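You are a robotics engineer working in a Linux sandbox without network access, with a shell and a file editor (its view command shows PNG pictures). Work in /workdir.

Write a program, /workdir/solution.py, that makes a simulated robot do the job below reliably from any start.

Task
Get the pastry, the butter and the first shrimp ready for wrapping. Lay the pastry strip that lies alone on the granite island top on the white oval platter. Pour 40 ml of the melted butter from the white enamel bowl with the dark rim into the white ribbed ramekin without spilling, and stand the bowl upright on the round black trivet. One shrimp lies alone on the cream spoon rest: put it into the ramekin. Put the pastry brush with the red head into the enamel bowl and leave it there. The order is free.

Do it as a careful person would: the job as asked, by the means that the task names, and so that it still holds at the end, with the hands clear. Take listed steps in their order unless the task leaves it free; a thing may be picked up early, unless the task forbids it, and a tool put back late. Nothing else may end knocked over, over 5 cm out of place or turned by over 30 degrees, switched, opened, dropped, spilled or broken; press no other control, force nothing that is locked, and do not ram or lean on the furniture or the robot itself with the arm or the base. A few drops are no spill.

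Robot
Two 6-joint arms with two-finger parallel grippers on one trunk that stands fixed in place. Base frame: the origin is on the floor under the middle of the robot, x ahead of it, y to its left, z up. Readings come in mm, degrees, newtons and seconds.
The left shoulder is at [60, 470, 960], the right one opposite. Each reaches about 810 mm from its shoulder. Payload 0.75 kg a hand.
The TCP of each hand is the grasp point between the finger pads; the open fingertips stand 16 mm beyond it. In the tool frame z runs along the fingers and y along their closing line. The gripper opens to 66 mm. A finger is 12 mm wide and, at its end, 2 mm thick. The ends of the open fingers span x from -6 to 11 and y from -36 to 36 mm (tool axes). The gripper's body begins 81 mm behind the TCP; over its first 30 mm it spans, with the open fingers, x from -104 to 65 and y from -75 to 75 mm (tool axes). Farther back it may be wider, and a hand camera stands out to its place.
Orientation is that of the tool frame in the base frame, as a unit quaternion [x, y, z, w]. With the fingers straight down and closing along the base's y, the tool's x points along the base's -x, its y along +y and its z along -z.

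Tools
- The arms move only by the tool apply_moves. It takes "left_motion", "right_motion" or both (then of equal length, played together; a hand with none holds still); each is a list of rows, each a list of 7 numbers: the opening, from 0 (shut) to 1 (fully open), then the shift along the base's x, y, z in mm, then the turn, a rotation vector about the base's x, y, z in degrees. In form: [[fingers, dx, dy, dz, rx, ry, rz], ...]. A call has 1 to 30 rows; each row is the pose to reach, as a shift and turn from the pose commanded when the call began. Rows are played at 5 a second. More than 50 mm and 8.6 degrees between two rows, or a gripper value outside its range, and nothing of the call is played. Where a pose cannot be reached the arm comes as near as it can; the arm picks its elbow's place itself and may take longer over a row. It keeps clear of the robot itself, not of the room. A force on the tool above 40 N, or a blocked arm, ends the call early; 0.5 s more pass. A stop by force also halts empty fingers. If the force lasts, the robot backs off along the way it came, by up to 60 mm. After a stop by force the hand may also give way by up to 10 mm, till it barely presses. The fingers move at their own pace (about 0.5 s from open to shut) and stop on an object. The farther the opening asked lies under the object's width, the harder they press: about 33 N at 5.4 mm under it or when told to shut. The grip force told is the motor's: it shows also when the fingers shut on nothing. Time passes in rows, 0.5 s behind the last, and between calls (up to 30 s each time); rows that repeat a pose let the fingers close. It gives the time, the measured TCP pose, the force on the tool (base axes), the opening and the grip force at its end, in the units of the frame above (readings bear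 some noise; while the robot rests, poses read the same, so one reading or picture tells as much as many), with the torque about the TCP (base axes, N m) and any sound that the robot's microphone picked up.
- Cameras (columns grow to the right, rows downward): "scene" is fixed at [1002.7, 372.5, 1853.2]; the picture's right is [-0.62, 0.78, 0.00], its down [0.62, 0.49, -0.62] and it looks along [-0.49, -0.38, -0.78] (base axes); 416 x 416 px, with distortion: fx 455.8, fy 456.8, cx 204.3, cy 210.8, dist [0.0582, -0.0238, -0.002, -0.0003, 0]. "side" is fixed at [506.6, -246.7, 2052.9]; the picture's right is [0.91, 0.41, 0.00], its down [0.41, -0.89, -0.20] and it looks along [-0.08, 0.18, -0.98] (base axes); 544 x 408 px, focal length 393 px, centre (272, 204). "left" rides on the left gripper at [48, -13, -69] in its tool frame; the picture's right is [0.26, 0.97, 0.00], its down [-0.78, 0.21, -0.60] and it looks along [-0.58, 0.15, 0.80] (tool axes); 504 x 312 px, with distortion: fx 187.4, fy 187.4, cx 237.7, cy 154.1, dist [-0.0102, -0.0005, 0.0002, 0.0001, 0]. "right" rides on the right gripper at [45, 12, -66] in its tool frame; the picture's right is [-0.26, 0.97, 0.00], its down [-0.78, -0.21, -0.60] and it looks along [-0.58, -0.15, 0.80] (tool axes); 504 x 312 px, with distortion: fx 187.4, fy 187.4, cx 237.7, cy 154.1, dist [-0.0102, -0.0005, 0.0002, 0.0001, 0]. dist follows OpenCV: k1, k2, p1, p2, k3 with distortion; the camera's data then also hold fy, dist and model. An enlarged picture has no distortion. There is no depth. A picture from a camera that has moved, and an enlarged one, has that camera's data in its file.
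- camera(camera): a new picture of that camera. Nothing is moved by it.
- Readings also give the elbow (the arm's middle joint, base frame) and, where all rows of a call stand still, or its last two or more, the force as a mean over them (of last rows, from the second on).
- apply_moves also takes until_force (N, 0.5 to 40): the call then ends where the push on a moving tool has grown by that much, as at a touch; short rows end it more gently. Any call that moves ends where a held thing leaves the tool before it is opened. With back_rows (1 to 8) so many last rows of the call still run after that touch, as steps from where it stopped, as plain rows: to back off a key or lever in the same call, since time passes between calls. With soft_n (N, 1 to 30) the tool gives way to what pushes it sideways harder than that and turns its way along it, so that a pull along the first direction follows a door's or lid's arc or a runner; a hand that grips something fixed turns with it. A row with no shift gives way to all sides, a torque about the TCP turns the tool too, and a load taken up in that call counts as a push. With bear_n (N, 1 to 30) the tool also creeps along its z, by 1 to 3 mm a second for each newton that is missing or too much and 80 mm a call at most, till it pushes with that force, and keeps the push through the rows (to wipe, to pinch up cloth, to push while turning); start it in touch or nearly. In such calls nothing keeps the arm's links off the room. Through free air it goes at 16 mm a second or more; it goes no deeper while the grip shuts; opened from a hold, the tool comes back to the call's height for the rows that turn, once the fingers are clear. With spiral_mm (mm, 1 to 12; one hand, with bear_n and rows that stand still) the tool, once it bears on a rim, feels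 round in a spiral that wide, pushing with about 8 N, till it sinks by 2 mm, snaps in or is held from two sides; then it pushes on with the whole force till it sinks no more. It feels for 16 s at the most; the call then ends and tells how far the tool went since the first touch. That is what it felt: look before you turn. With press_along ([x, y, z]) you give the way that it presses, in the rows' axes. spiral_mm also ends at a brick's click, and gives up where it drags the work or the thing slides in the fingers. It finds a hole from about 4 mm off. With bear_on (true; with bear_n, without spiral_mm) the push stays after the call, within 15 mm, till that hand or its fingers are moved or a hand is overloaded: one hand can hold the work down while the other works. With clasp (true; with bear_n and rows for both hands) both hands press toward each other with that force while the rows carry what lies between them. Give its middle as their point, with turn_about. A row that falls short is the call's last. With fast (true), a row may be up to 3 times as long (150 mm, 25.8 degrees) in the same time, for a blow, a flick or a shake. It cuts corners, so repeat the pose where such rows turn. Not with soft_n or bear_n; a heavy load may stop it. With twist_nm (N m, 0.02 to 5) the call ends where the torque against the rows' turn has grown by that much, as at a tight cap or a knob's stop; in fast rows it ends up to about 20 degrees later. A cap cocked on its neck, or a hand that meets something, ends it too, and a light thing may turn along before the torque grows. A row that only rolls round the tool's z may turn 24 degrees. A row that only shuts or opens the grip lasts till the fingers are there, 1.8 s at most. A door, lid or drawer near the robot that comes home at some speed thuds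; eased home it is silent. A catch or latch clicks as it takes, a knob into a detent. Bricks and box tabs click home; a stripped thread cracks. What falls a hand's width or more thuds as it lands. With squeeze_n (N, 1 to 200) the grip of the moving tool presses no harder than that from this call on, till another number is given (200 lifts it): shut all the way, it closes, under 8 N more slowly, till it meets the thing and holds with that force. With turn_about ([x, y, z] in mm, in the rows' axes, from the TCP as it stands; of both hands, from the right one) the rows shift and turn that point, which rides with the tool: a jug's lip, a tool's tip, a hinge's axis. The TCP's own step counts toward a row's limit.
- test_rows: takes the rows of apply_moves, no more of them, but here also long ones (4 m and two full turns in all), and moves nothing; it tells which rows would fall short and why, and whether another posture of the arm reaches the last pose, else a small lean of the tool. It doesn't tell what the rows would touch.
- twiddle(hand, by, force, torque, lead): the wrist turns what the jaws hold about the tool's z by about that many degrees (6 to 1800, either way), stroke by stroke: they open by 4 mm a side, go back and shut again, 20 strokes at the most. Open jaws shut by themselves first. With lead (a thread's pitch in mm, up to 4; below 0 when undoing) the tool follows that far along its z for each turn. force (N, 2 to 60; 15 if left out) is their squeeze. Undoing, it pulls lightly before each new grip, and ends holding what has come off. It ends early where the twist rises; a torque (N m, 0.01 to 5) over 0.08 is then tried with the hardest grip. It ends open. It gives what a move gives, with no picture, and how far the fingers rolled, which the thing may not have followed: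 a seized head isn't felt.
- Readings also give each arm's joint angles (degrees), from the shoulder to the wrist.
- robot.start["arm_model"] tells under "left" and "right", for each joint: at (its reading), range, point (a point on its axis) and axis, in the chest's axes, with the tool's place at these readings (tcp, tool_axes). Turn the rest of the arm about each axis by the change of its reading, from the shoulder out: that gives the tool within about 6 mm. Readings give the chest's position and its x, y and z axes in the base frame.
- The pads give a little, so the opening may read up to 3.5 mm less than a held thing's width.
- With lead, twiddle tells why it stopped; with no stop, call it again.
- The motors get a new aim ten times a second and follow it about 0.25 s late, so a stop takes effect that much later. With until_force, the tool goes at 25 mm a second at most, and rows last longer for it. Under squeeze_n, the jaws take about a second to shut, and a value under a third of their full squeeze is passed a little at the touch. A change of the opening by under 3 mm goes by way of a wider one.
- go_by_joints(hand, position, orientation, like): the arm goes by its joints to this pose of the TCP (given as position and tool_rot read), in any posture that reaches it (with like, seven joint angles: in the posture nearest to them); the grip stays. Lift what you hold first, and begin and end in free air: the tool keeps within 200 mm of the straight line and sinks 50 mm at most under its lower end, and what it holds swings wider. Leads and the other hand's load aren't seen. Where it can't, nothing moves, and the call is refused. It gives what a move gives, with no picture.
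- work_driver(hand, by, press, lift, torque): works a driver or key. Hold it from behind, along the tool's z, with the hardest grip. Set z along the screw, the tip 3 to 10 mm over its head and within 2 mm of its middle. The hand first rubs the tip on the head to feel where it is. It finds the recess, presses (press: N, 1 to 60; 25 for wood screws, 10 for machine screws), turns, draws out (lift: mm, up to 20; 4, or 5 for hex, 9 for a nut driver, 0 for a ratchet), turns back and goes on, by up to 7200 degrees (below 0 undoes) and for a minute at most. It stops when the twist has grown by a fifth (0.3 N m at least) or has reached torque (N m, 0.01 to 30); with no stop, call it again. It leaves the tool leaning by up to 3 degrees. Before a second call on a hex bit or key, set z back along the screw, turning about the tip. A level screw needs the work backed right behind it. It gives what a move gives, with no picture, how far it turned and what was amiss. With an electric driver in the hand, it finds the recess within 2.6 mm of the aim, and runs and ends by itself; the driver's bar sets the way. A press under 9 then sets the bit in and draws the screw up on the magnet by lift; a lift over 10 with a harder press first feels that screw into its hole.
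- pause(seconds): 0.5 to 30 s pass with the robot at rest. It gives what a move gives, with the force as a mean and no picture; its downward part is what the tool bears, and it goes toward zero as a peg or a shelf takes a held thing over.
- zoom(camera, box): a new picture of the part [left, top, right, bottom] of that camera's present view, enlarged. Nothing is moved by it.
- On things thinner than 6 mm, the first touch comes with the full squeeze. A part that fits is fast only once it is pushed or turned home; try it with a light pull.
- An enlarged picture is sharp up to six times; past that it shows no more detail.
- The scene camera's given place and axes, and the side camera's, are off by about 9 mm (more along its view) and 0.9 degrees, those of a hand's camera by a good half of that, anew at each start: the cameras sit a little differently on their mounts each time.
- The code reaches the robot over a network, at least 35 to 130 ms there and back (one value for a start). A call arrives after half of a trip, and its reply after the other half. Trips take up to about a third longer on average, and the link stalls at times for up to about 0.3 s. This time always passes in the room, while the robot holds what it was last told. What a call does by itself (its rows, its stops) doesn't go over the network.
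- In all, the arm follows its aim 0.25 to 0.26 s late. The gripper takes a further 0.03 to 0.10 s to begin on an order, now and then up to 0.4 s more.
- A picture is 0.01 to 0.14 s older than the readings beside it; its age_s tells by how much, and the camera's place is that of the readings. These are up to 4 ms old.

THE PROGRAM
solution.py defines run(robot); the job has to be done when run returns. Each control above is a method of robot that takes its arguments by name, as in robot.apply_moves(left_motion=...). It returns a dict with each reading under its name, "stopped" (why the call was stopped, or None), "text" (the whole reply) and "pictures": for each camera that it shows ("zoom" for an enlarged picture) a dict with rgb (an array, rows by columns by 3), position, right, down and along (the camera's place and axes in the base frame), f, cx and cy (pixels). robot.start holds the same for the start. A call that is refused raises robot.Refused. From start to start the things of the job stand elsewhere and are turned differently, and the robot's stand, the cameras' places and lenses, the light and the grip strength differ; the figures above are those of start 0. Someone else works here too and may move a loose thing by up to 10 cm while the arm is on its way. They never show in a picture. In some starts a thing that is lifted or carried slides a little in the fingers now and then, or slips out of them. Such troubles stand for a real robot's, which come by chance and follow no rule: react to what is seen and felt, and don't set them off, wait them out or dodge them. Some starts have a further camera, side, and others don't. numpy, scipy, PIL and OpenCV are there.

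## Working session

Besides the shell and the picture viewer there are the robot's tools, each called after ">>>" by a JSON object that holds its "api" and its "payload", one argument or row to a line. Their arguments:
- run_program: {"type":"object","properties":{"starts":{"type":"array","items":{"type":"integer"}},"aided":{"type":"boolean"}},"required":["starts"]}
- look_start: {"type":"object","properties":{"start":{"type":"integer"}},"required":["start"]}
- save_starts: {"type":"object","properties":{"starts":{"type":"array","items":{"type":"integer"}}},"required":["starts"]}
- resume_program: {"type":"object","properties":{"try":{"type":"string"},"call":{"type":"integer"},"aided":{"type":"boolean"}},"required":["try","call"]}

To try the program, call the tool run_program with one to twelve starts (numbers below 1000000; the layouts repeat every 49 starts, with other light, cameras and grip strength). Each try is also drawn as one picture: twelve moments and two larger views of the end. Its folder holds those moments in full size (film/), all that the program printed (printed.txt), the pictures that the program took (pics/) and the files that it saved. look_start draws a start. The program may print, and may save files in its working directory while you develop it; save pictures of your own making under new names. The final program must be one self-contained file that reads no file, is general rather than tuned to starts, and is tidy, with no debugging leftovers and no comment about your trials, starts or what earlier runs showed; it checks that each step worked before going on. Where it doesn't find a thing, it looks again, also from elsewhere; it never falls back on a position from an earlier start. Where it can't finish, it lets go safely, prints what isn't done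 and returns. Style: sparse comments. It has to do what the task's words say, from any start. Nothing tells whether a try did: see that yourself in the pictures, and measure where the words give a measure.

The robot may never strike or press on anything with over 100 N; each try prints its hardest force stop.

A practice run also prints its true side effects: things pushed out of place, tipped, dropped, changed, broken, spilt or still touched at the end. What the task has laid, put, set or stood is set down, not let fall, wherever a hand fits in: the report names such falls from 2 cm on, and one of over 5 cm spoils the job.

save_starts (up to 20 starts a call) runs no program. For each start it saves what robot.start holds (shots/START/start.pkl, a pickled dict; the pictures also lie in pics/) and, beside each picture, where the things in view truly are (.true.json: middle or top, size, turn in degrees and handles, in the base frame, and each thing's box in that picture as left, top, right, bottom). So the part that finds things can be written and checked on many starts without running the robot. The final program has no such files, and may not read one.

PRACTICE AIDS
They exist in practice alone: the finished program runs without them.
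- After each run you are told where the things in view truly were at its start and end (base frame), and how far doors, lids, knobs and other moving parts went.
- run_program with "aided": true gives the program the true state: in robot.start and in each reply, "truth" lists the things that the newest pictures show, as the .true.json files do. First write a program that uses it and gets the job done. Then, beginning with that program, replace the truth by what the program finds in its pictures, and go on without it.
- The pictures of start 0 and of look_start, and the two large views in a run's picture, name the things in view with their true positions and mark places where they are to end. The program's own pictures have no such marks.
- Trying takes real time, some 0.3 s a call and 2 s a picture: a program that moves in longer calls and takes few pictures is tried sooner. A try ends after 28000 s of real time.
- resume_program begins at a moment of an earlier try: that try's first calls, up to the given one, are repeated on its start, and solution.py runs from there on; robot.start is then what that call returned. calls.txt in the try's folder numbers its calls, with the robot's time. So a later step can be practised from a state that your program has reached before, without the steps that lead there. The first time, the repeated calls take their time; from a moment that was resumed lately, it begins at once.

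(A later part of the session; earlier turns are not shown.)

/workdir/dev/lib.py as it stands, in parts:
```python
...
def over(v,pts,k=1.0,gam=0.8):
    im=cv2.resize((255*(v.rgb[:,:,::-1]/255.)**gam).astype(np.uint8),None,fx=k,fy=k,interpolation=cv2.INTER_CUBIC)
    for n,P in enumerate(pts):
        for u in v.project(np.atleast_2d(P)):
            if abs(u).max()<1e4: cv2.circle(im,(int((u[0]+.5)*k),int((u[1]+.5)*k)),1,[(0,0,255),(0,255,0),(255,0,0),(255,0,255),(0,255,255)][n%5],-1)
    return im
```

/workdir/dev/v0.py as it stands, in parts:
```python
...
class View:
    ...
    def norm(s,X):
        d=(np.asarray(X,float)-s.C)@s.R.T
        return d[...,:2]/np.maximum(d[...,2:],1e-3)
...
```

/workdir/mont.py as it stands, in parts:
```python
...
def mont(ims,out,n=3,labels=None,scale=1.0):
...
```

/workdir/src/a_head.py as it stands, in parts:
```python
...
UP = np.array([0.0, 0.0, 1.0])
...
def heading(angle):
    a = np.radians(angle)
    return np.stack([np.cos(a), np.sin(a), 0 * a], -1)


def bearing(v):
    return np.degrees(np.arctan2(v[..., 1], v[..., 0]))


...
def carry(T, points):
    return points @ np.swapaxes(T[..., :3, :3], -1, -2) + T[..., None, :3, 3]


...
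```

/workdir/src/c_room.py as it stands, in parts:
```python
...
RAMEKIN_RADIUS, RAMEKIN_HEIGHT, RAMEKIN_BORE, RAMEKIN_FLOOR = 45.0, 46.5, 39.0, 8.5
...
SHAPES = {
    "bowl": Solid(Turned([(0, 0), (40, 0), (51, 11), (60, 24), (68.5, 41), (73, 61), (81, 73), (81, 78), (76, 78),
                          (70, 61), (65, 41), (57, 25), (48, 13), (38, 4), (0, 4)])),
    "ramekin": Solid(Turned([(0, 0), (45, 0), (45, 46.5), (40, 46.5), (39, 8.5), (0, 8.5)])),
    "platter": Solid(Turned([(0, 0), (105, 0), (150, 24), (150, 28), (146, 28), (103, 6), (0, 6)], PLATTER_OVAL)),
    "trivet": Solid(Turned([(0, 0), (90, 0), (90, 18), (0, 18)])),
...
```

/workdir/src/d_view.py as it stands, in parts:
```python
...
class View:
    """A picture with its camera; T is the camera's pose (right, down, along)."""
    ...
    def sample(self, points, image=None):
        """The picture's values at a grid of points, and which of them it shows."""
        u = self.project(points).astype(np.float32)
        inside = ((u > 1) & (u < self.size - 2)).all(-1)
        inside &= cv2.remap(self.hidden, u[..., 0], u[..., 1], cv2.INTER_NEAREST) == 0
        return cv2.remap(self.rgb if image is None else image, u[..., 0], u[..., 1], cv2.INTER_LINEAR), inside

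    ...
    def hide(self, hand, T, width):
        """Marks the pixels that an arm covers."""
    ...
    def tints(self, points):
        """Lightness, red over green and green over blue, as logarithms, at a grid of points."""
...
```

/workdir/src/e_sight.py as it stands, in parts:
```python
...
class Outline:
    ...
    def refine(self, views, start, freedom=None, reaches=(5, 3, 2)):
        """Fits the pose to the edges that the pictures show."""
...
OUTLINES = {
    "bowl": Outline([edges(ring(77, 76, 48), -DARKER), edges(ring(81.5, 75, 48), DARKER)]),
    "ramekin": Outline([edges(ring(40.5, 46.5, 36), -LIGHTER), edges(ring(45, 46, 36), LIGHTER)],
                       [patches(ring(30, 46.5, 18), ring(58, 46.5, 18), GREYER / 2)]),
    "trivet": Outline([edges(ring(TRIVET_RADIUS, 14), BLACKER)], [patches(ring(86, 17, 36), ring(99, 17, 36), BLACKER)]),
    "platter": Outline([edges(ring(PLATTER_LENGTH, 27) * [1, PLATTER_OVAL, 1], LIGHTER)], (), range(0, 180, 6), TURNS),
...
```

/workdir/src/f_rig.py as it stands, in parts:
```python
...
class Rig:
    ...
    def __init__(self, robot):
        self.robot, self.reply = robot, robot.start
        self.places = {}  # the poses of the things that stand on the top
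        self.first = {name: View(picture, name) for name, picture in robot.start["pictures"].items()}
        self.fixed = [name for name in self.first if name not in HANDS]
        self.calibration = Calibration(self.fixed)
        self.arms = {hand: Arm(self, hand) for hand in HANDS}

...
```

```bash
cd /workdir && cat dev/x2.py | head -70; ls runs; cat mont.py
```

```text
def run(robot):
    rig,D,P=begin(robot)
    try: work(robot,rig,D,P)
    finally: save(D)
def work(robot,rig,D,P):
    R,L=rig.arms['right'],rig.arms['left']
    rm=P['ramekin'][:3,3]
    def shots(tag,pt,r,cams=None):
        for c in cams or rig.fixed:
            v=rig.look(c,pt,r)
            if v: D['views'].setdefault(tag,[]).append(v)
    slant,way,phi=40,150,120
    best=[]
    for side in(-1,1):
        G=bowl_grip(slant,side); yaw=np.arange(200,300,5.); B=P['bowl']@pose(np.zeros(3),spin(2,yaw))
        e=np.minimum(ease('right',B@G),50)+np.minimum(hand_clearance('right',B@G,30,P),8)*3-abs(yaw-way-phi)*0.05
        Tp=pouring(rm,way+phi,way,np.array([40.,55,65]))@G
        print(side,e.max(),yaw[e.argmax()],ease('right',Tp),hand_clearance('right',Tp,4,P,['bowl']),hand_clearance('right',B@G,30,P)[e.argmax()])
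        best.append((min(e.max(),ease('right',Tp).min(),hand_clearance('right',Tp,4,P,['bowl']).min()*3),side,yaw[e.argmax()]))
    _,side,yaw=max(best); G=bowl_grip(slant,side); B=P['bowl']@pose(np.zeros(3),spin(2,yaw)); T=B@G; D['G']=G
    V=viewpoint(L,rm+[0,0,25],125,42,210); print('view',inverse('left',V),hand_clearance('left',V,66,P))
    travel(L,shifted(V,[0,0,40])); L.glide(V); err(L,V,'view')
    shots('empty',rm+[0,0,25],55,rig.fixed+['left']); shots('bowl0',B[:3,3]+[0,0,50],100)
    up=B[:3,:3]@spin(1,BOWL_FLARE)[:,2]
    R.set_fingers(30)
    travel(R,shifted(T,up*90)); err(R,shifted(T,up*90),'over')
    R.glide(shifted(T,up*42),tolerance=1.5); err(R,shifted(T,up*42),'pre')
    R.glide(T,step=5,tolerance=1.2,rows=4); err(R,T,'at')
    shots('at',T[:3,3],110); D['views']['at'].append(rig.snap('right'))
    R.set_fingers(0,200); err(R,T,'shut'); print(rig.reply['text'])
    shots('shut',T[:3,3],110); D['views']['shut'].append(rig.snap('right'))
    R.load=2.5,(np.linalg.inv(G)@[0,0,25,1])[:3]
    for dz in(10,20,35,61):
        R.glide(shifted(T,[0,0,dz]),step=5); err(R,shifted(T,[0,0,dz]),'lift')
    R.settle(shifted(T,[0,0,61])); err(R,shifted(T,[0,0,61]),'lifted')
    shots('lifted',B[:3,3]+[0,0,110],110); D['views']['lifted'].append(rig.snap('right')); D['lifted']=R.tool
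    print([t for t in rig.robot.camera(camera='side')['truth'] if 'bowl' in t['name']])
    s=np.linspace(0,1,25)[1:]; end=pouring(rm,way+phi,way,np.array(36.)); c1=carry(end,np.array([[0,0,BOWL_HEIGHT]]))[0]; c0=B[:3,3]
    path=bowl_pose(c0+s[:,None]*(c1-c0),yaw+s*(way+phi-yaw),way,36*s)@G
    print(ease('right',path))
    R.trace(path,tolerance=1.2); err(R,path[-1],'carried'); D['pour']=[]
    for tilt in [36,40,43,46,48,50,52,54,56,58,60,62]:
        Tp=pouring(rm,way+phi,way,np.array(float(tilt)))@G
        R.glide(Tp,step=3,tolerance=1.2); rig.wait(1.0); err(R,Tp,f'tilt{tilt}')
        shots(f'tilt{tilt}',rm+[0,0,25],55,['left'])
        if tilt in(36,50,56,62): shots(f'tilt{tilt}',rm+[0,0,70],140); D['views'][f'tilt{tilt}'].append(rig.snap('right'))
        r=rig.robot.camera(camera='side'); D['pour'].append((tilt,R.tool,r['truth'])); print([t for t in r['truth'] if 'bowl' in t['name'] or 'ramekin' in t['name']])
    Tp=pouring(rm,way+phi,way,np.array(40.))@G; R.glide(Tp,step=5); rig.wait(1.0)
    c0=carry(Tp@np.linalg.inv(G),np.array([[0,0,BOWL_HEIGHT]]))[0]; c1=P['trivet'][:3,3]
    path=bowl_pose(c0+s[:,None]*(c1-c0),way+phi+s*(250-way-phi),way,40*(1-s))@G
    print(ease('right',path))
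    R.trace(path,tolerance=1.2); err(R,path[-1],'trivet')
    for dz in(-25,-35,-40,-43,-46,-49):
        Tq=shifted(path[-1],[0,0,dz]); R.glide(Tq,step=4); err(R,Tq,'down')
    shots('down',c1+[0,0,60],130)
    R.load=0,np.zeros(3); R.set_fingers(30); err(R,Tq,'open')
    R.glide(shifted(Tq,(Tq@np.linalg.inv(G))[:3,:3]@spin(1,BOWL_FLARE)[:,2]*70)); R.follow(R.between(R.q,PARK+[0,15,-10,0,0,0]))
    shots('full',rm+[0,0,25],55,rig.fixed+['left']); shots('bowl1',c1+[0,0,68],100)
004_start3
005_start1
006_start1
007_start3
007_start5
007_start8
008_start5
008_start8
009_start0
009_start5
009_start8
010_start0
010_start4
010_start5
010_start8
011_start100
011_start102
011_start104
011_start109
011_start112
011_start118
011_start122
011_start129
011_start131
011_start138
011_start140
011_start145
012_start1
012_start3
012_start4
012_start5
012_start6
012_start8
import sys,cv2,numpy as np,os
def mont(ims,out,n=3,labels=None,scale=1.0):
    ims=[cv2.resize(i,None,fx=scale,fy=scale,interpolation=cv2.INTER_AREA if scale<1 else cv2.INTER_CUBIC) if scale!=1 else i.copy() for i in ims]
    ims=[cv2.cvtColor(i,cv2.COLOR_GRAY2BGR) if i.ndim==2 else i for i in ims]
    h=max(i.shape[0] for i in ims); w=max(i.shape[1] for i in ims)
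    M=np.zeros((h*((len(ims)+n-1)//n),w*n,3),np.uint8)
    for k,i in enumerate(ims):
        if labels: cv2.putText(i,labels[k],(5,15),0,0.5,(0,255,0),1)
        M[k//n*h:k//n*h+i.shape[0],k%n*w:k%n*w+i.shape[1]]=i
    cv2.imwrite(out,M)
if __name__=='__main__':
    out=sys.argv[1]; n=int(sys.argv[2]); sc=float(sys.argv[3]); fs=sys.argv[4:]
    mont([cv2.imread(f) for f in fs],out,n,[os.path.basename(f)[:-4] for f in fs],sc)
```

```bash
cd /workdir && cat > dev/rep.py <<'EOF'
exec(open('/workdir/dev/lib.py').read())
from PIL import Image
class Run:
    def __init__(s,name):
        s.dir=f'/workdir/runs/{name}'; s.log=pickle.load(open(s.dir+'/log.pkl','rb')); s.calls=s.log['calls']; s.off=s.log.get('offset',0)
        files=sorted((f for f in glob.glob(s.dir+'/pics/*.png') if not os.path.basename(f).startswith('000_')),key=lambda f:(int(os.path.basename(f).split('_')[0]),f))
        s.meta={v['n']:v for v in s.log['views']}
        ns=[n+1+s.off for n,c in enumerate(s.calls) if c[0] in('camera','zoom') and not isinstance(c[2],str)]
        if len(files)!=len(ns): print('pics',len(files),'calls',len(ns))
        s.file=dict(zip(ns,files))
    def call(s,n): return s.calls[n-1-s.off]
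    def reply(s,n): return s.call(n)[2]
    def view(s,n):
        m=s.meta[n]; p=dict(list(s.reply(n)['pictures'].values())[0]); p['rgb']=np.array(Image.open(s.file[n]).convert('RGB'))
        v=View(p,m['name']); v.T,v.q,v.n=m['T'],m['q'],n
        for h,(T,w,load,held) in m['tools'].items(): v.hide(h,T,w)
        return v
    def views(s,n):
        "the run of pictures that ends at call n"
        ns=[]
        while n in s.meta: ns.insert(0,n); n-=1
        return [s.view(k) for k in ns]
    def places(s,n): return s.meta[max(k for k in s.meta if k<=n)]['places']
    def tools(s,n): return s.meta[max(k for k in s.meta if k<=n)]['tools']
    def loads(s,n): return {l:T@held for T,w,l,held in s.tools(n).values() if l in SHAPES}
    def truth(s,n): 
        out={}
        for c in s.calls[:n-s.off]:
            if not isinstance(c[2],str):
                for t in c[2].get('truth',[]): out[t['name']]=t
        return out
def tile(ims,out,n=4,size=330,labels=None):
    mont([cv2.resize(i,None,fx=size/max(i.shape[:2]),fy=size/max(i.shape[:2]),interpolation=cv2.INTER_AREA) for i in ims],out,n,labels)
def shade(v,pts=(),gam=0.8):
    im=over(v,pts,1.0,gam); im[cv2.morphologyEx(v.hidden,cv2.MORPH_GRADIENT,np.ones((3,3),np.uint8))>0]=(255,128,0); return im
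EOF
cat > dev/a1.py <<'EOF'
exec(open('/workdir/dev/rep.py').read())
for st in (1,3,4,5,6,8):
    r=Run(f'012_start{st}')
    print(st,len(r.calls),len(r.file))
r=Run('012_start4')
print(r.reply(79)['text']); print({k:v for k,v in r.reply(80).items() if k not in('pictures','text')})
EOF
python3 dev/a1.py; ls runs/012_start4/pics | sed -n '5,30p' | tr '\n' ' '; grep -h -A3 -B3 "ramekin has moved" runs/012_start1/printed.txt | cut -c1-200 | head -60
```

```text
1 1317 636
3 1581 880
4 854 410
5 1054 597
6 1458 810
8 1171 660
t: 111.9
left_position: [389.9, 12.1, 934.2]
left_tool_rot: [0.988, -0.092, 0.128, -0.001]
left_ft_force: [4.4, -7.0, 4.8]
left_mean force: [-3.52, 5.23, 2.2]
left_moment: [0.39, 0.21, 0.05]
left_gripper_width: 12.0
left_grasp_force: 0.2
left_joint angles: [58.4, 38.7, 0.0, 56.8, -12.1, 75.9, -130.2]
left_elbow: [183.1, 271.0, 1156.9]
right_position: [359.4, -180.5, 1172.3]
right_tool_rot: [0.806, 0.452, 0.246, -0.292]
right_ft_force: [4.4, 2.4, 0.1]
right_mean force: [3.8, 2.86, 0.05]
right_moment: [-0.02, -0.06, -0.09]
right_gripper_width: 66.0
right_grasp_force: 0.0
right_joint angles: [29.0, -8.3, 0.0, 89.1, 35.2, 70.5, 147.0]
right_elbow: [74.0, -462.0, 1264.9]
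left joints allow a turn about the tool's z of: [40.0, -300.0]
chest position: [-0.2, -0.1, 960.1]
chest axes: [[1.0, 0.0, 0.0], [0.0, 1.0, 0.0], [0.0, 0.0, 1.0]]
{'stopped': None, 't': 114.8, 'left_position': [347.0, 20.3, 947.7], 'left_tool_rot': [0.987, -0.093, 0.129, -0.001], 'left_ft_force': [12.5, -20.5, 1.0], 'left_mean force': [12.07, -21.22, 1.23], 'left_moment': [0.29, 0.21, 0.1], 'left_gripper_width': 12.0, 'left_grasp_force': 0.0, 'left_joint angles': [62.1, 31.4, 0.0, 67.0, -12.9, 73.8, -126.0], 'left_elbow': [156.9, 287.1, 1185.1], 'right_position': [359.3, -180.6, 1172.6], 'right_tool_rot': [0.806, 0.452, 0.247, -0.292], 'right_ft_force': [3.9, 2.8, 0.2], 'right_mean force': [3.69, 2.67, 0.34], 'right_moment': [0.01, -0.04, -0.05], 'right_gripper_width': 66.0, 'right_grasp_force': 0.1, 'right_joint angles': [28.9, -8.3, 0.0, 89.1, 35.2, 70.5, 147.0], 'right_elbow': [73.8, -463.0, 1265.0], "left joints allow a turn about the tool's z of": [50.0, -300.0], 'chest position': [-0.2, -0.1, 960.1], 'chest axes': [[1.0, 0.0, 0.0], [0.0, 1.0, 0.0], [0.0, 0.0, 1.0]], 'truth': [{'name': 'kataifi pastry strip', 'centre': [475.0, 3.0, 919.0], 'corners': [[585.0, 2.0, 916.0], [358.0, 20.0, 917.0], [358.0, 20.0, 917.0], [580.0, -30.0, 914.0]], 'top_z': 927.0}, {'name': 'serving platter', 'centre': [510.0, 150.0, 928.0], 'size': [300.0, 207.0, 28.0], 'yaw': -90.0, 'tilt': 0, 'foot_top_z': [914.0, 942.0]}, {'name': 'white enamel bowl', 'centre': [490.0, -250.0, 953.0], 'size': [160.0, 156.0, 78.0], 'yaw': -90.0, 'tilt': 0, 'foot_top_z': [914.0, 992.0]}, {'name': 'ramekin', 'centre': [500.0, -100.0, 937.0], 'size': [90.0, 88.0, 46.0], 'yaw': -90.0, 'tilt': 0, 'foot_top_z': [914.0, 960.0]}, {'name': 'trivet', 'centre': [335.0, -256.0, 923.0], 'size': [180.0, 180.0, 18.0], 'yaw':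 77.0, 'tilt': 0, 'foot_top_z': [914.0, 932.0]}, {'name': 'peeled shrimp', 'centre': [584.0, -67.0, 932.0], 'corners': [[604.0, -53.0, 938.0], [583.0, -33.0, 932.0], [556.0, -84.0, 922.0], [577.0, -91.0, 933.0]], 'top_z': 943.0}, {'name': 'pastry brush', 'centre': [402.0, -455.0, 920.0], 'size': [206.0, 36.0, 11.0], 'yaw': -175.0, 'tilt': 0, 'foot_top_z': [914.0, 925.0], 'handles': [[440.0, -452.0, 919.0]]}, {'name': 'cream spoon rest', 'centre': [624.0, -68.0, 941.0], 'size': [94.0, 161.0, 18.0], 'yaw': -90.0, 'tilt': 17, 'foot_top_z': [909.0, 972.0]}]}
000_scene.json 000_scene.png 000_side.json 000_side.png 003_zoom.json 003_zoom.png 004_zoom.json 004_zoom.png 005_zoom.json 005_zoom.png 006_zoom.json 006_zoom.png 007_zoom.json 007_zoom.png 010_left.json 010_left.png 011_right.json 011_right.png 013_left.json 013_left.png 014_right.json 014_right.png 017_left.json 017_left.png 018_right.json 018_right.png [364 415.6]    stays(ramekin views:le) -> True (0.41, 0.82) gap 0.7 
[364 415.6]    measure(left) -> None 1.0 ml tilt <[ 608.7  -67.4 1005.3] x-99 z49/150> TRUE [581.0, -48.0, 1032.0] -101.0 49 
[367 418.6]    stays(ramekin views:le) -> False (0.36, 0.81) gap 0.7 
[367 418.6]    FAILED in measure the ramekin has moved
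[369 424.1]  > recover()
[380 431.9]    stays(ramekin views:sc,sc,sc,sc,si,si,le,ri) -> True (0.45, 0.51) gap 0.5 
[380 431.9]    stays(rest views:sc,sc,sc,sc,si,si,le,ri) -> False (0.04, 0.46) gap 47.7 
--
[477 522.8]    stays(ramekin views:le) -> True (0.39, 0.72) gap 0.6 
[477 522.8]    measure(left) -> None 24.4 ml tilt <[ 609.6  -65.3 1006. ] x-98 z46/150> TRUE [583.0, -47.0, 1035.0] -100.0 46 
[480 525.4]    stays(ramekin views:le) -> False (0.35, 0.72) gap 0.6 
[480 525.4]    FAILED in measure the ramekin has moved
[482 530.1]  > recover()
[493 537.9]    stays(ramekin views:sc,sc,sc,sc,si,si,le,ri) -> True (0.45, 0.52) gap 1.0 
[493 537.9]    search(rest views:sc,sc,sc,sc,si,si,le,ri) -> ((<[318.1  87.3 914. ] x18 z0/0>, 0.39), (<[ 630.3 -368.5  914. ] x9 z0/0>, 0.39))  5s
--
[608 646.9]    stays(ramekin views:le) -> True (0.34, 0.69) gap 0.3 
[608 646.9]    measure(left) -> None 23.4 ml tilt <[ 610.7  -67.1 1005. ] x-98 z46/150> TRUE [584.0, -49.0, 1033.0] -100.0 46 
[611 649.5]    stays(ramekin views:le) -> False (0.31, 0.69) gap 0.4 
[611 649.5]    FAILED in measure the ramekin has moved
[613 654.0]  > recover()
[624 661.8]    stays(ramekin views:sc,sc,sc,sc,si,si,le,ri) -> True (0.43, 0.52) gap 0.7 
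[624 661.8]    search(rest views:sc,sc,sc,sc,si,si,le,ri) -> ((<[317.3  85.  914. ] x7 z0/0>, 0.41), (<[ 627.  -363.1  914. ] x-33 z0/0>, 0.33))  5s
--
[751 780.8]    stays(ramekin views:le) -> True (0.46, 0.88) gap 0.1 
[751 780.8]    measure(left) -> None 23.4 ml tilt <[ 609.2  -65.9 1009.7] x-100 z51/150> TRUE [581.0, -46.0, 1035.0] -102.0 51 
[754 783.4]    stays(ramekin views:le) -> False (0.42, 0.88) gap 0.1 
[754 783.4]    FAILED in measure the ramekin has moved
[756 788.5]  > recover()
[767 796.3]    stays(ramekin views:sc,sc,sc,sc,si,si,le,ri) -> True (0.43, 0.50) gap 1.1 
[767 796.3]    search(rest views:sc,sc,sc,sc,si,si,le,ri) -> ((<[317.5  86.6 914. ] x18 z0/0>, 0.35))  5s
--
[861 883.8]    stays(ramekin views:le) -> True (0.41, 0.74) gap 0.2 
[861 883.8]    measure(left) -> None 29.6 ml tilt <[ 608.4  -63.1 1004.3] x-97 z42/150> TRUE [584.0, -46.0, 1035.0] -98.0 42 
[864 886.4]    stays(ramekin views:le) -> False (0.34, 0.73) gap 0.2 
[864 886.4]    FAILED in measure the ramekin has moved
[865 889.5]  > recover()
[876 897.3]    stays(ramekin views:sc,sc,sc,sc,si,si,le,ri) -> True (0.44, 0.53) gap 1.1 
[876 897.3]    search(rest views:sc,sc,sc,sc,si,si,le,ri) -> ((<[317.2  86.2 914. ] x6 z0/0>, 0.41), (<[ 627.2 -363.2  914. ] x-33 z0/0>, 0.33))  5s
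--
[994 1009.1]    stays(ramekin views:le) -> True (0.35, 0.73) gap 0.4 
[994 1009.1]    measure(left) -> None 30.1 ml tilt <[ 609.7  -68.  1002.1] x-98 z45/150> TRUE [583.0, -49.0, 1031.0] -100.0 45 
[997 1011.7]    stays(ramekin views:le) -> False (0.34, 0.73) gap 0.4 
[997 1011.7]    FAILED in measure the ramekin has moved
[999 1016.4]  > recover()
[1010 1024.2]    stays(ramekin views:sc,sc,sc,sc,si,si,le,ri) -> True (0.44, 0.53) gap 0.8 
[1010 1024.2]    search(rest views:sc,sc,sc,sc,si,si,le,ri) -> ((<[317.3  86.3 914. ] x6 z0/0>, 0.40), (<[ 627.  -363.2  914. ] x-33 z0/0>, 0.32))  5s
[1010 1024.2]    stays(platter views:sc,sc,sc,sc,si,si,le,ri) -> True (0.98, 1.00) gap 0.7 
[1010 1024.2]    stays(trivet views:sc,sc,sc,sc,si,si,le,ri) -> True (0.48, 1.00) gap 0.5 
[1010 1024.2]    stays(brush views:sc,sc,sc,sc,si,si,le,ri) -> True (0.93, 1.00) gap 0.4 
Not done: pour the butter (the ramekin has moved).
[1010 1024.2]  bowl_stands() -> False  
[1010 1024.2]  > stand_bowl()
[1012 1036.6]    point_camera(Plan(-0.6 left <[ 345.6   32.7 1061.4] x-169 z158/-110> | None)) -> None  
```

```bash
cd /workdir && cat > dev/a2.py <<'EOF'
exec(open('/workdir/dev/rep.py').read())
import re
ims=[];lab=[]
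for st,pick in ((1,[0,9,10,11,12,20,36]),(3,[0,12,13,14,30]),(4,[15,17]),(5,[13,14]),(6,[15,16]),(8,[15,16])):
    r=Run(f'012_start{st}')
    ns=[(int(m.group(1)),m.group(2)) for m in re.finditer(r'\[ *(\d+) [^\]]*\] +measure\(\w+\) -> None ([\d.]+)',open(r.dir+'/printed.txt').read())]
    if st==1: ns.insert(10,(367,'fail'))
    for k in pick:
        n,ml=ns[k]; v=r.view(n); T=r.places(n)['ramekin']
        ims.append(over(v,[carry(T,OUTLINES['ramekin'].points)])); lab.append(f'{st}:{n} {ml}')
tile(ims,'/tmp/a.png',5,300,lab)
EOF
python3 dev/a2.py
```

```text
(no output)
```

View /tmp/a.png

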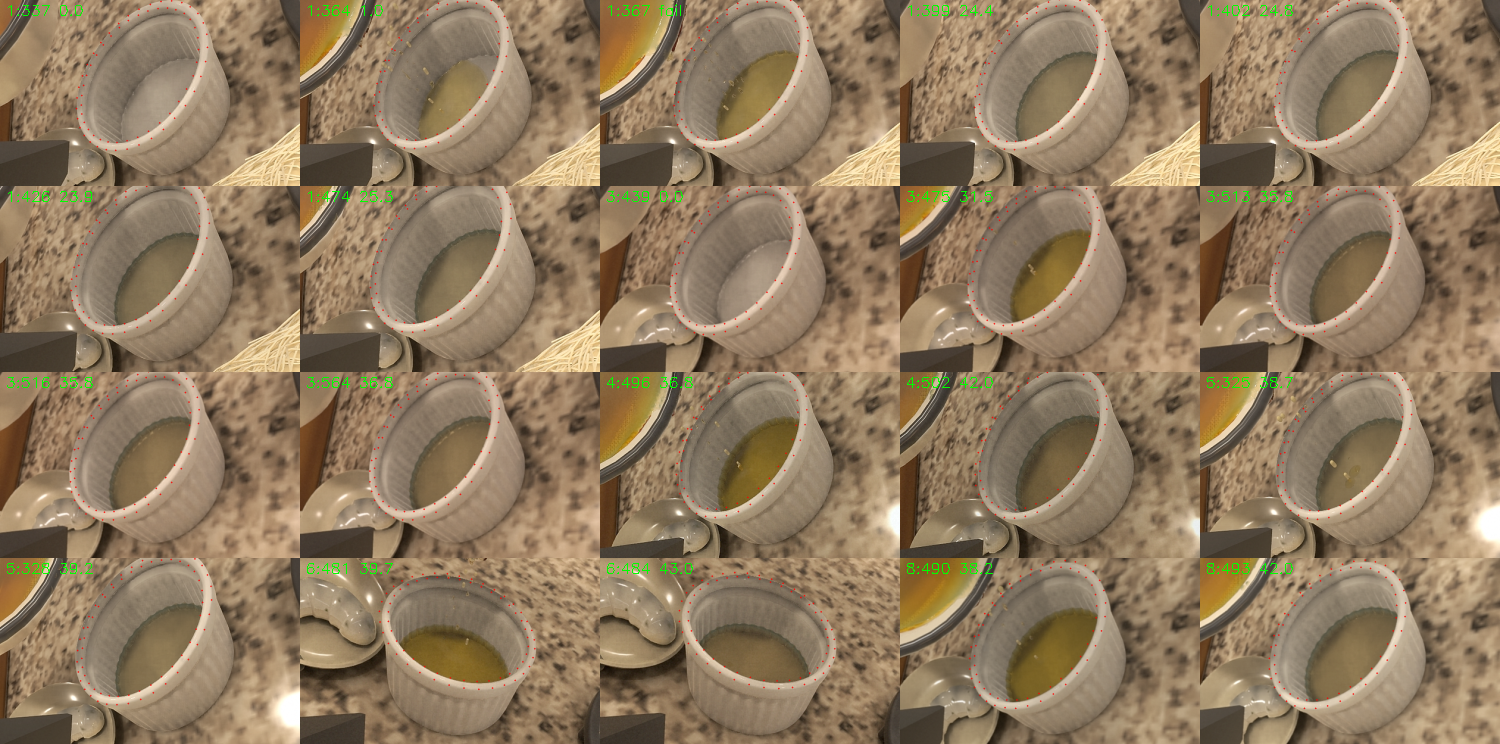

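```bash
cd /workdir && cat > dev/a3.py <<'EOF'
exec(open('/workdir/dev/rep.py').read())
import re
ims=[];lab=[]
def plot(cur,z):
    im=np.full((len(z),200,3),255,np.uint8)
    for c,col in zip(cur,[(0,0,0),(0,0,255),(255,0,0),(0,160,0)]):
        cv2.polylines(im,[np.c_[100+c*250,np.arange(len(z))].astype(np.int32)],False,col)
    for t in range(6,38,2): i=int(np.argmin(abs(z-t))); im[i,:8]=0; cv2.putText(im,str(t),(8,i+3),0,0.3,(0,0,0))
    im[::3,100]=128
    return im
for st,pick in ((1,[0,9,10,12,36]),(3,[12,14]),(4,[15,17]),(5,[13,14]),(6,[0,15,16]),(8,[15,16])):
    r=Run(f'012_start{st}')
    ns=[(int(m.group(1)),m.group(2)) for m in re.finditer(r'\[ *(\d+) [^\]]*\] +measure\(\w+\) -> None ([\d.]+)',open(r.dir+'/printed.txt').read())]
    if st==1: ns.insert(10,(367,'fail'))
    for k in pick:
        n,ml=ns[k]; view=r.view(n); T=r.places(n)['ramekin']
        T = OUTLINES["ramekin"].refine([view], T, [2, 2, 0.5, 0, 0, 0])
        z = np.arange(34, 4, -0.1)
        wall = (RAMEKIN_BORE - 1) * heading(bearing(T[:3, 3] - view.eye) + np.arange(-60, 61, 0.7))
        P=carry(T, wall + z[:, None, None] * UP)
        t=np.median(view.tints(P)[0],axis=1); t-=np.median(t[:60],0)
        ims.append(np.hstack([cv2.convertScaleAbs(view.sample(P)[0][:,:,::-1],alpha=1.6),plot([t[:,0],t[:,1],t[:,2],t@[-0.2,-1.3,1]],z)])); lab.append(f'{st}:{n} {ml}')
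mont(ims,'/tmp/a.png',4,lab)
# volume of bowl vs tilt
prof=np.array([(76, 78),(70, 61), (65, 41), (57, 25), (48, 13), (38, 4)])[::-1]
g=np.stack(np.meshgrid(np.arange(-80,80,.5),np.arange(-80,80,1.),np.arange(4,78,.5),indexing='ij'),-1).reshape(-1,3)
g=g[np.hypot(g[:,0],g[:,1])<np.interp(g[:,2],prof[:,1],prof[:,0])]
for t in range(44,60,2):
    a=np.radians(t); h=lambda x,z: z*np.cos(a)-x*np.sin(a)
    print(t,(h(g[:,0],g[:,2])<h(77,78)).sum()*.25/1000)
EOF
python3 dev/a3.py
```

```text
44 118.86625
46 101.01975
48 84.933
50 70.4025
52 57.4455
54 45.82475
56 35.567
58 26.43825
```

View /tmp/a.png

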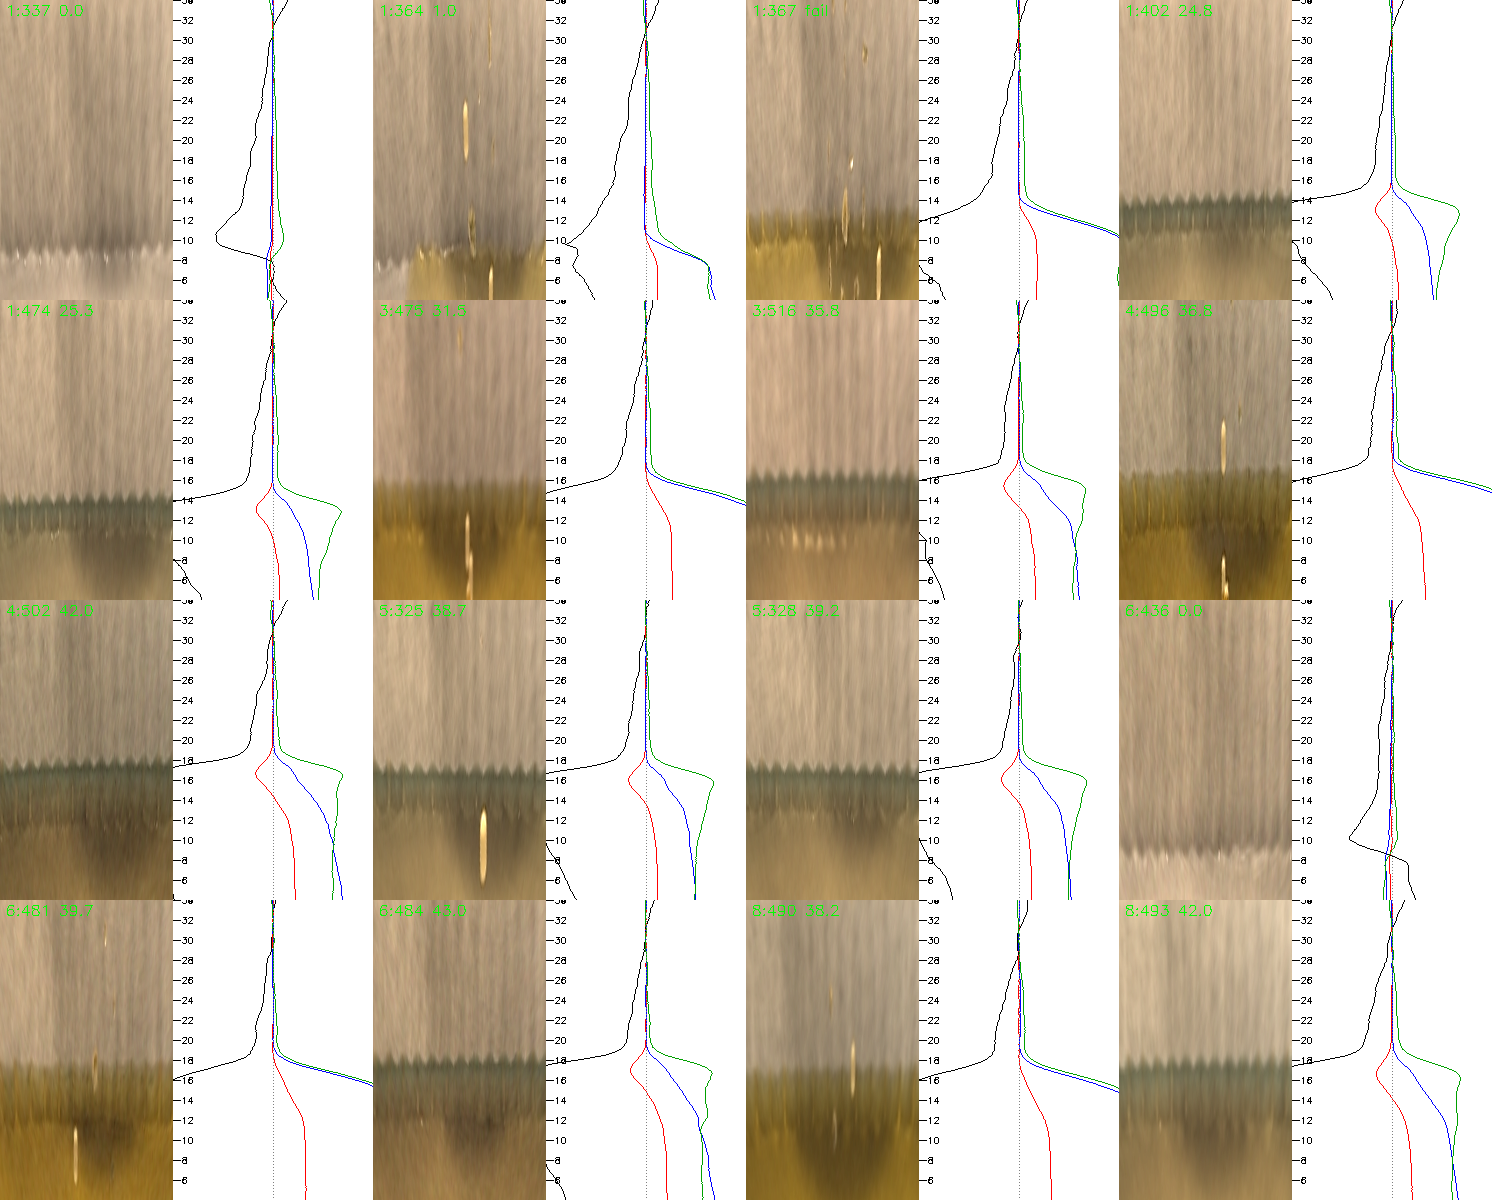

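```bash
cd /workdir && cat > dev/jumps.py <<'EOF'
import pickle,sys,numpy as np
for name in sys.argv[1:]:
    log=pickle.load(open(f'/workdir/runs/{name}/log.pkl','rb')); last={}; print('==',name)
    for n,(c,kw,r) in enumerate(log['calls'],1+log.get('offset',0)):
        if isinstance(r,str): continue
        for t in r.get('truth',[]):
            p=np.array(t['centre'],float); k=t['name']
            if k in last and np.linalg.norm(p-last[k][1])>5:
                d={h:np.linalg.norm(np.array(r[h+'_position'])-p) for h in('left','right')}; h=min(d,key=d.get)
                w=r[h+'_gripper_width']
                if not(d[h]<150 and w<20): print(f"{last[k][0]}-{n} t{r['t']:.0f} {k}: {last[k][1]} -> {p} tilt {t.get('tilt')} near {h} {d[h]:.0f} w{w}")
            last[k]=n,p
EOF
python3 dev/jumps.py 012_start{1,3,4,5,6,8}
```

```text
== 012_start1
12-12 t7 peeled shrimp: [584.  33. 932.] -> [ 848. -524.  927.] tilt None near right 428 w66.0
12-12 t7 peeled shrimp: [ 848. -524.  927.] -> [ 868. -494.  933.] tilt None near right 436 w66.0
12-12 t7 peeled shrimp: [ 868. -494.  933.] -> [ 887. -459.  927.] tilt None near right 449 w66.0Traceback (most recent call last):
  File "/workdir/dev/jumps.py", line 9, in <module>
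    d={h:np.linalg.norm(np.array(r[h+'_position'])-p) for h in('left','right')}; h=min(d,key=d.get)
                                 ~^^^^^^^^^^^^^^^
KeyError: 'left_position'
```

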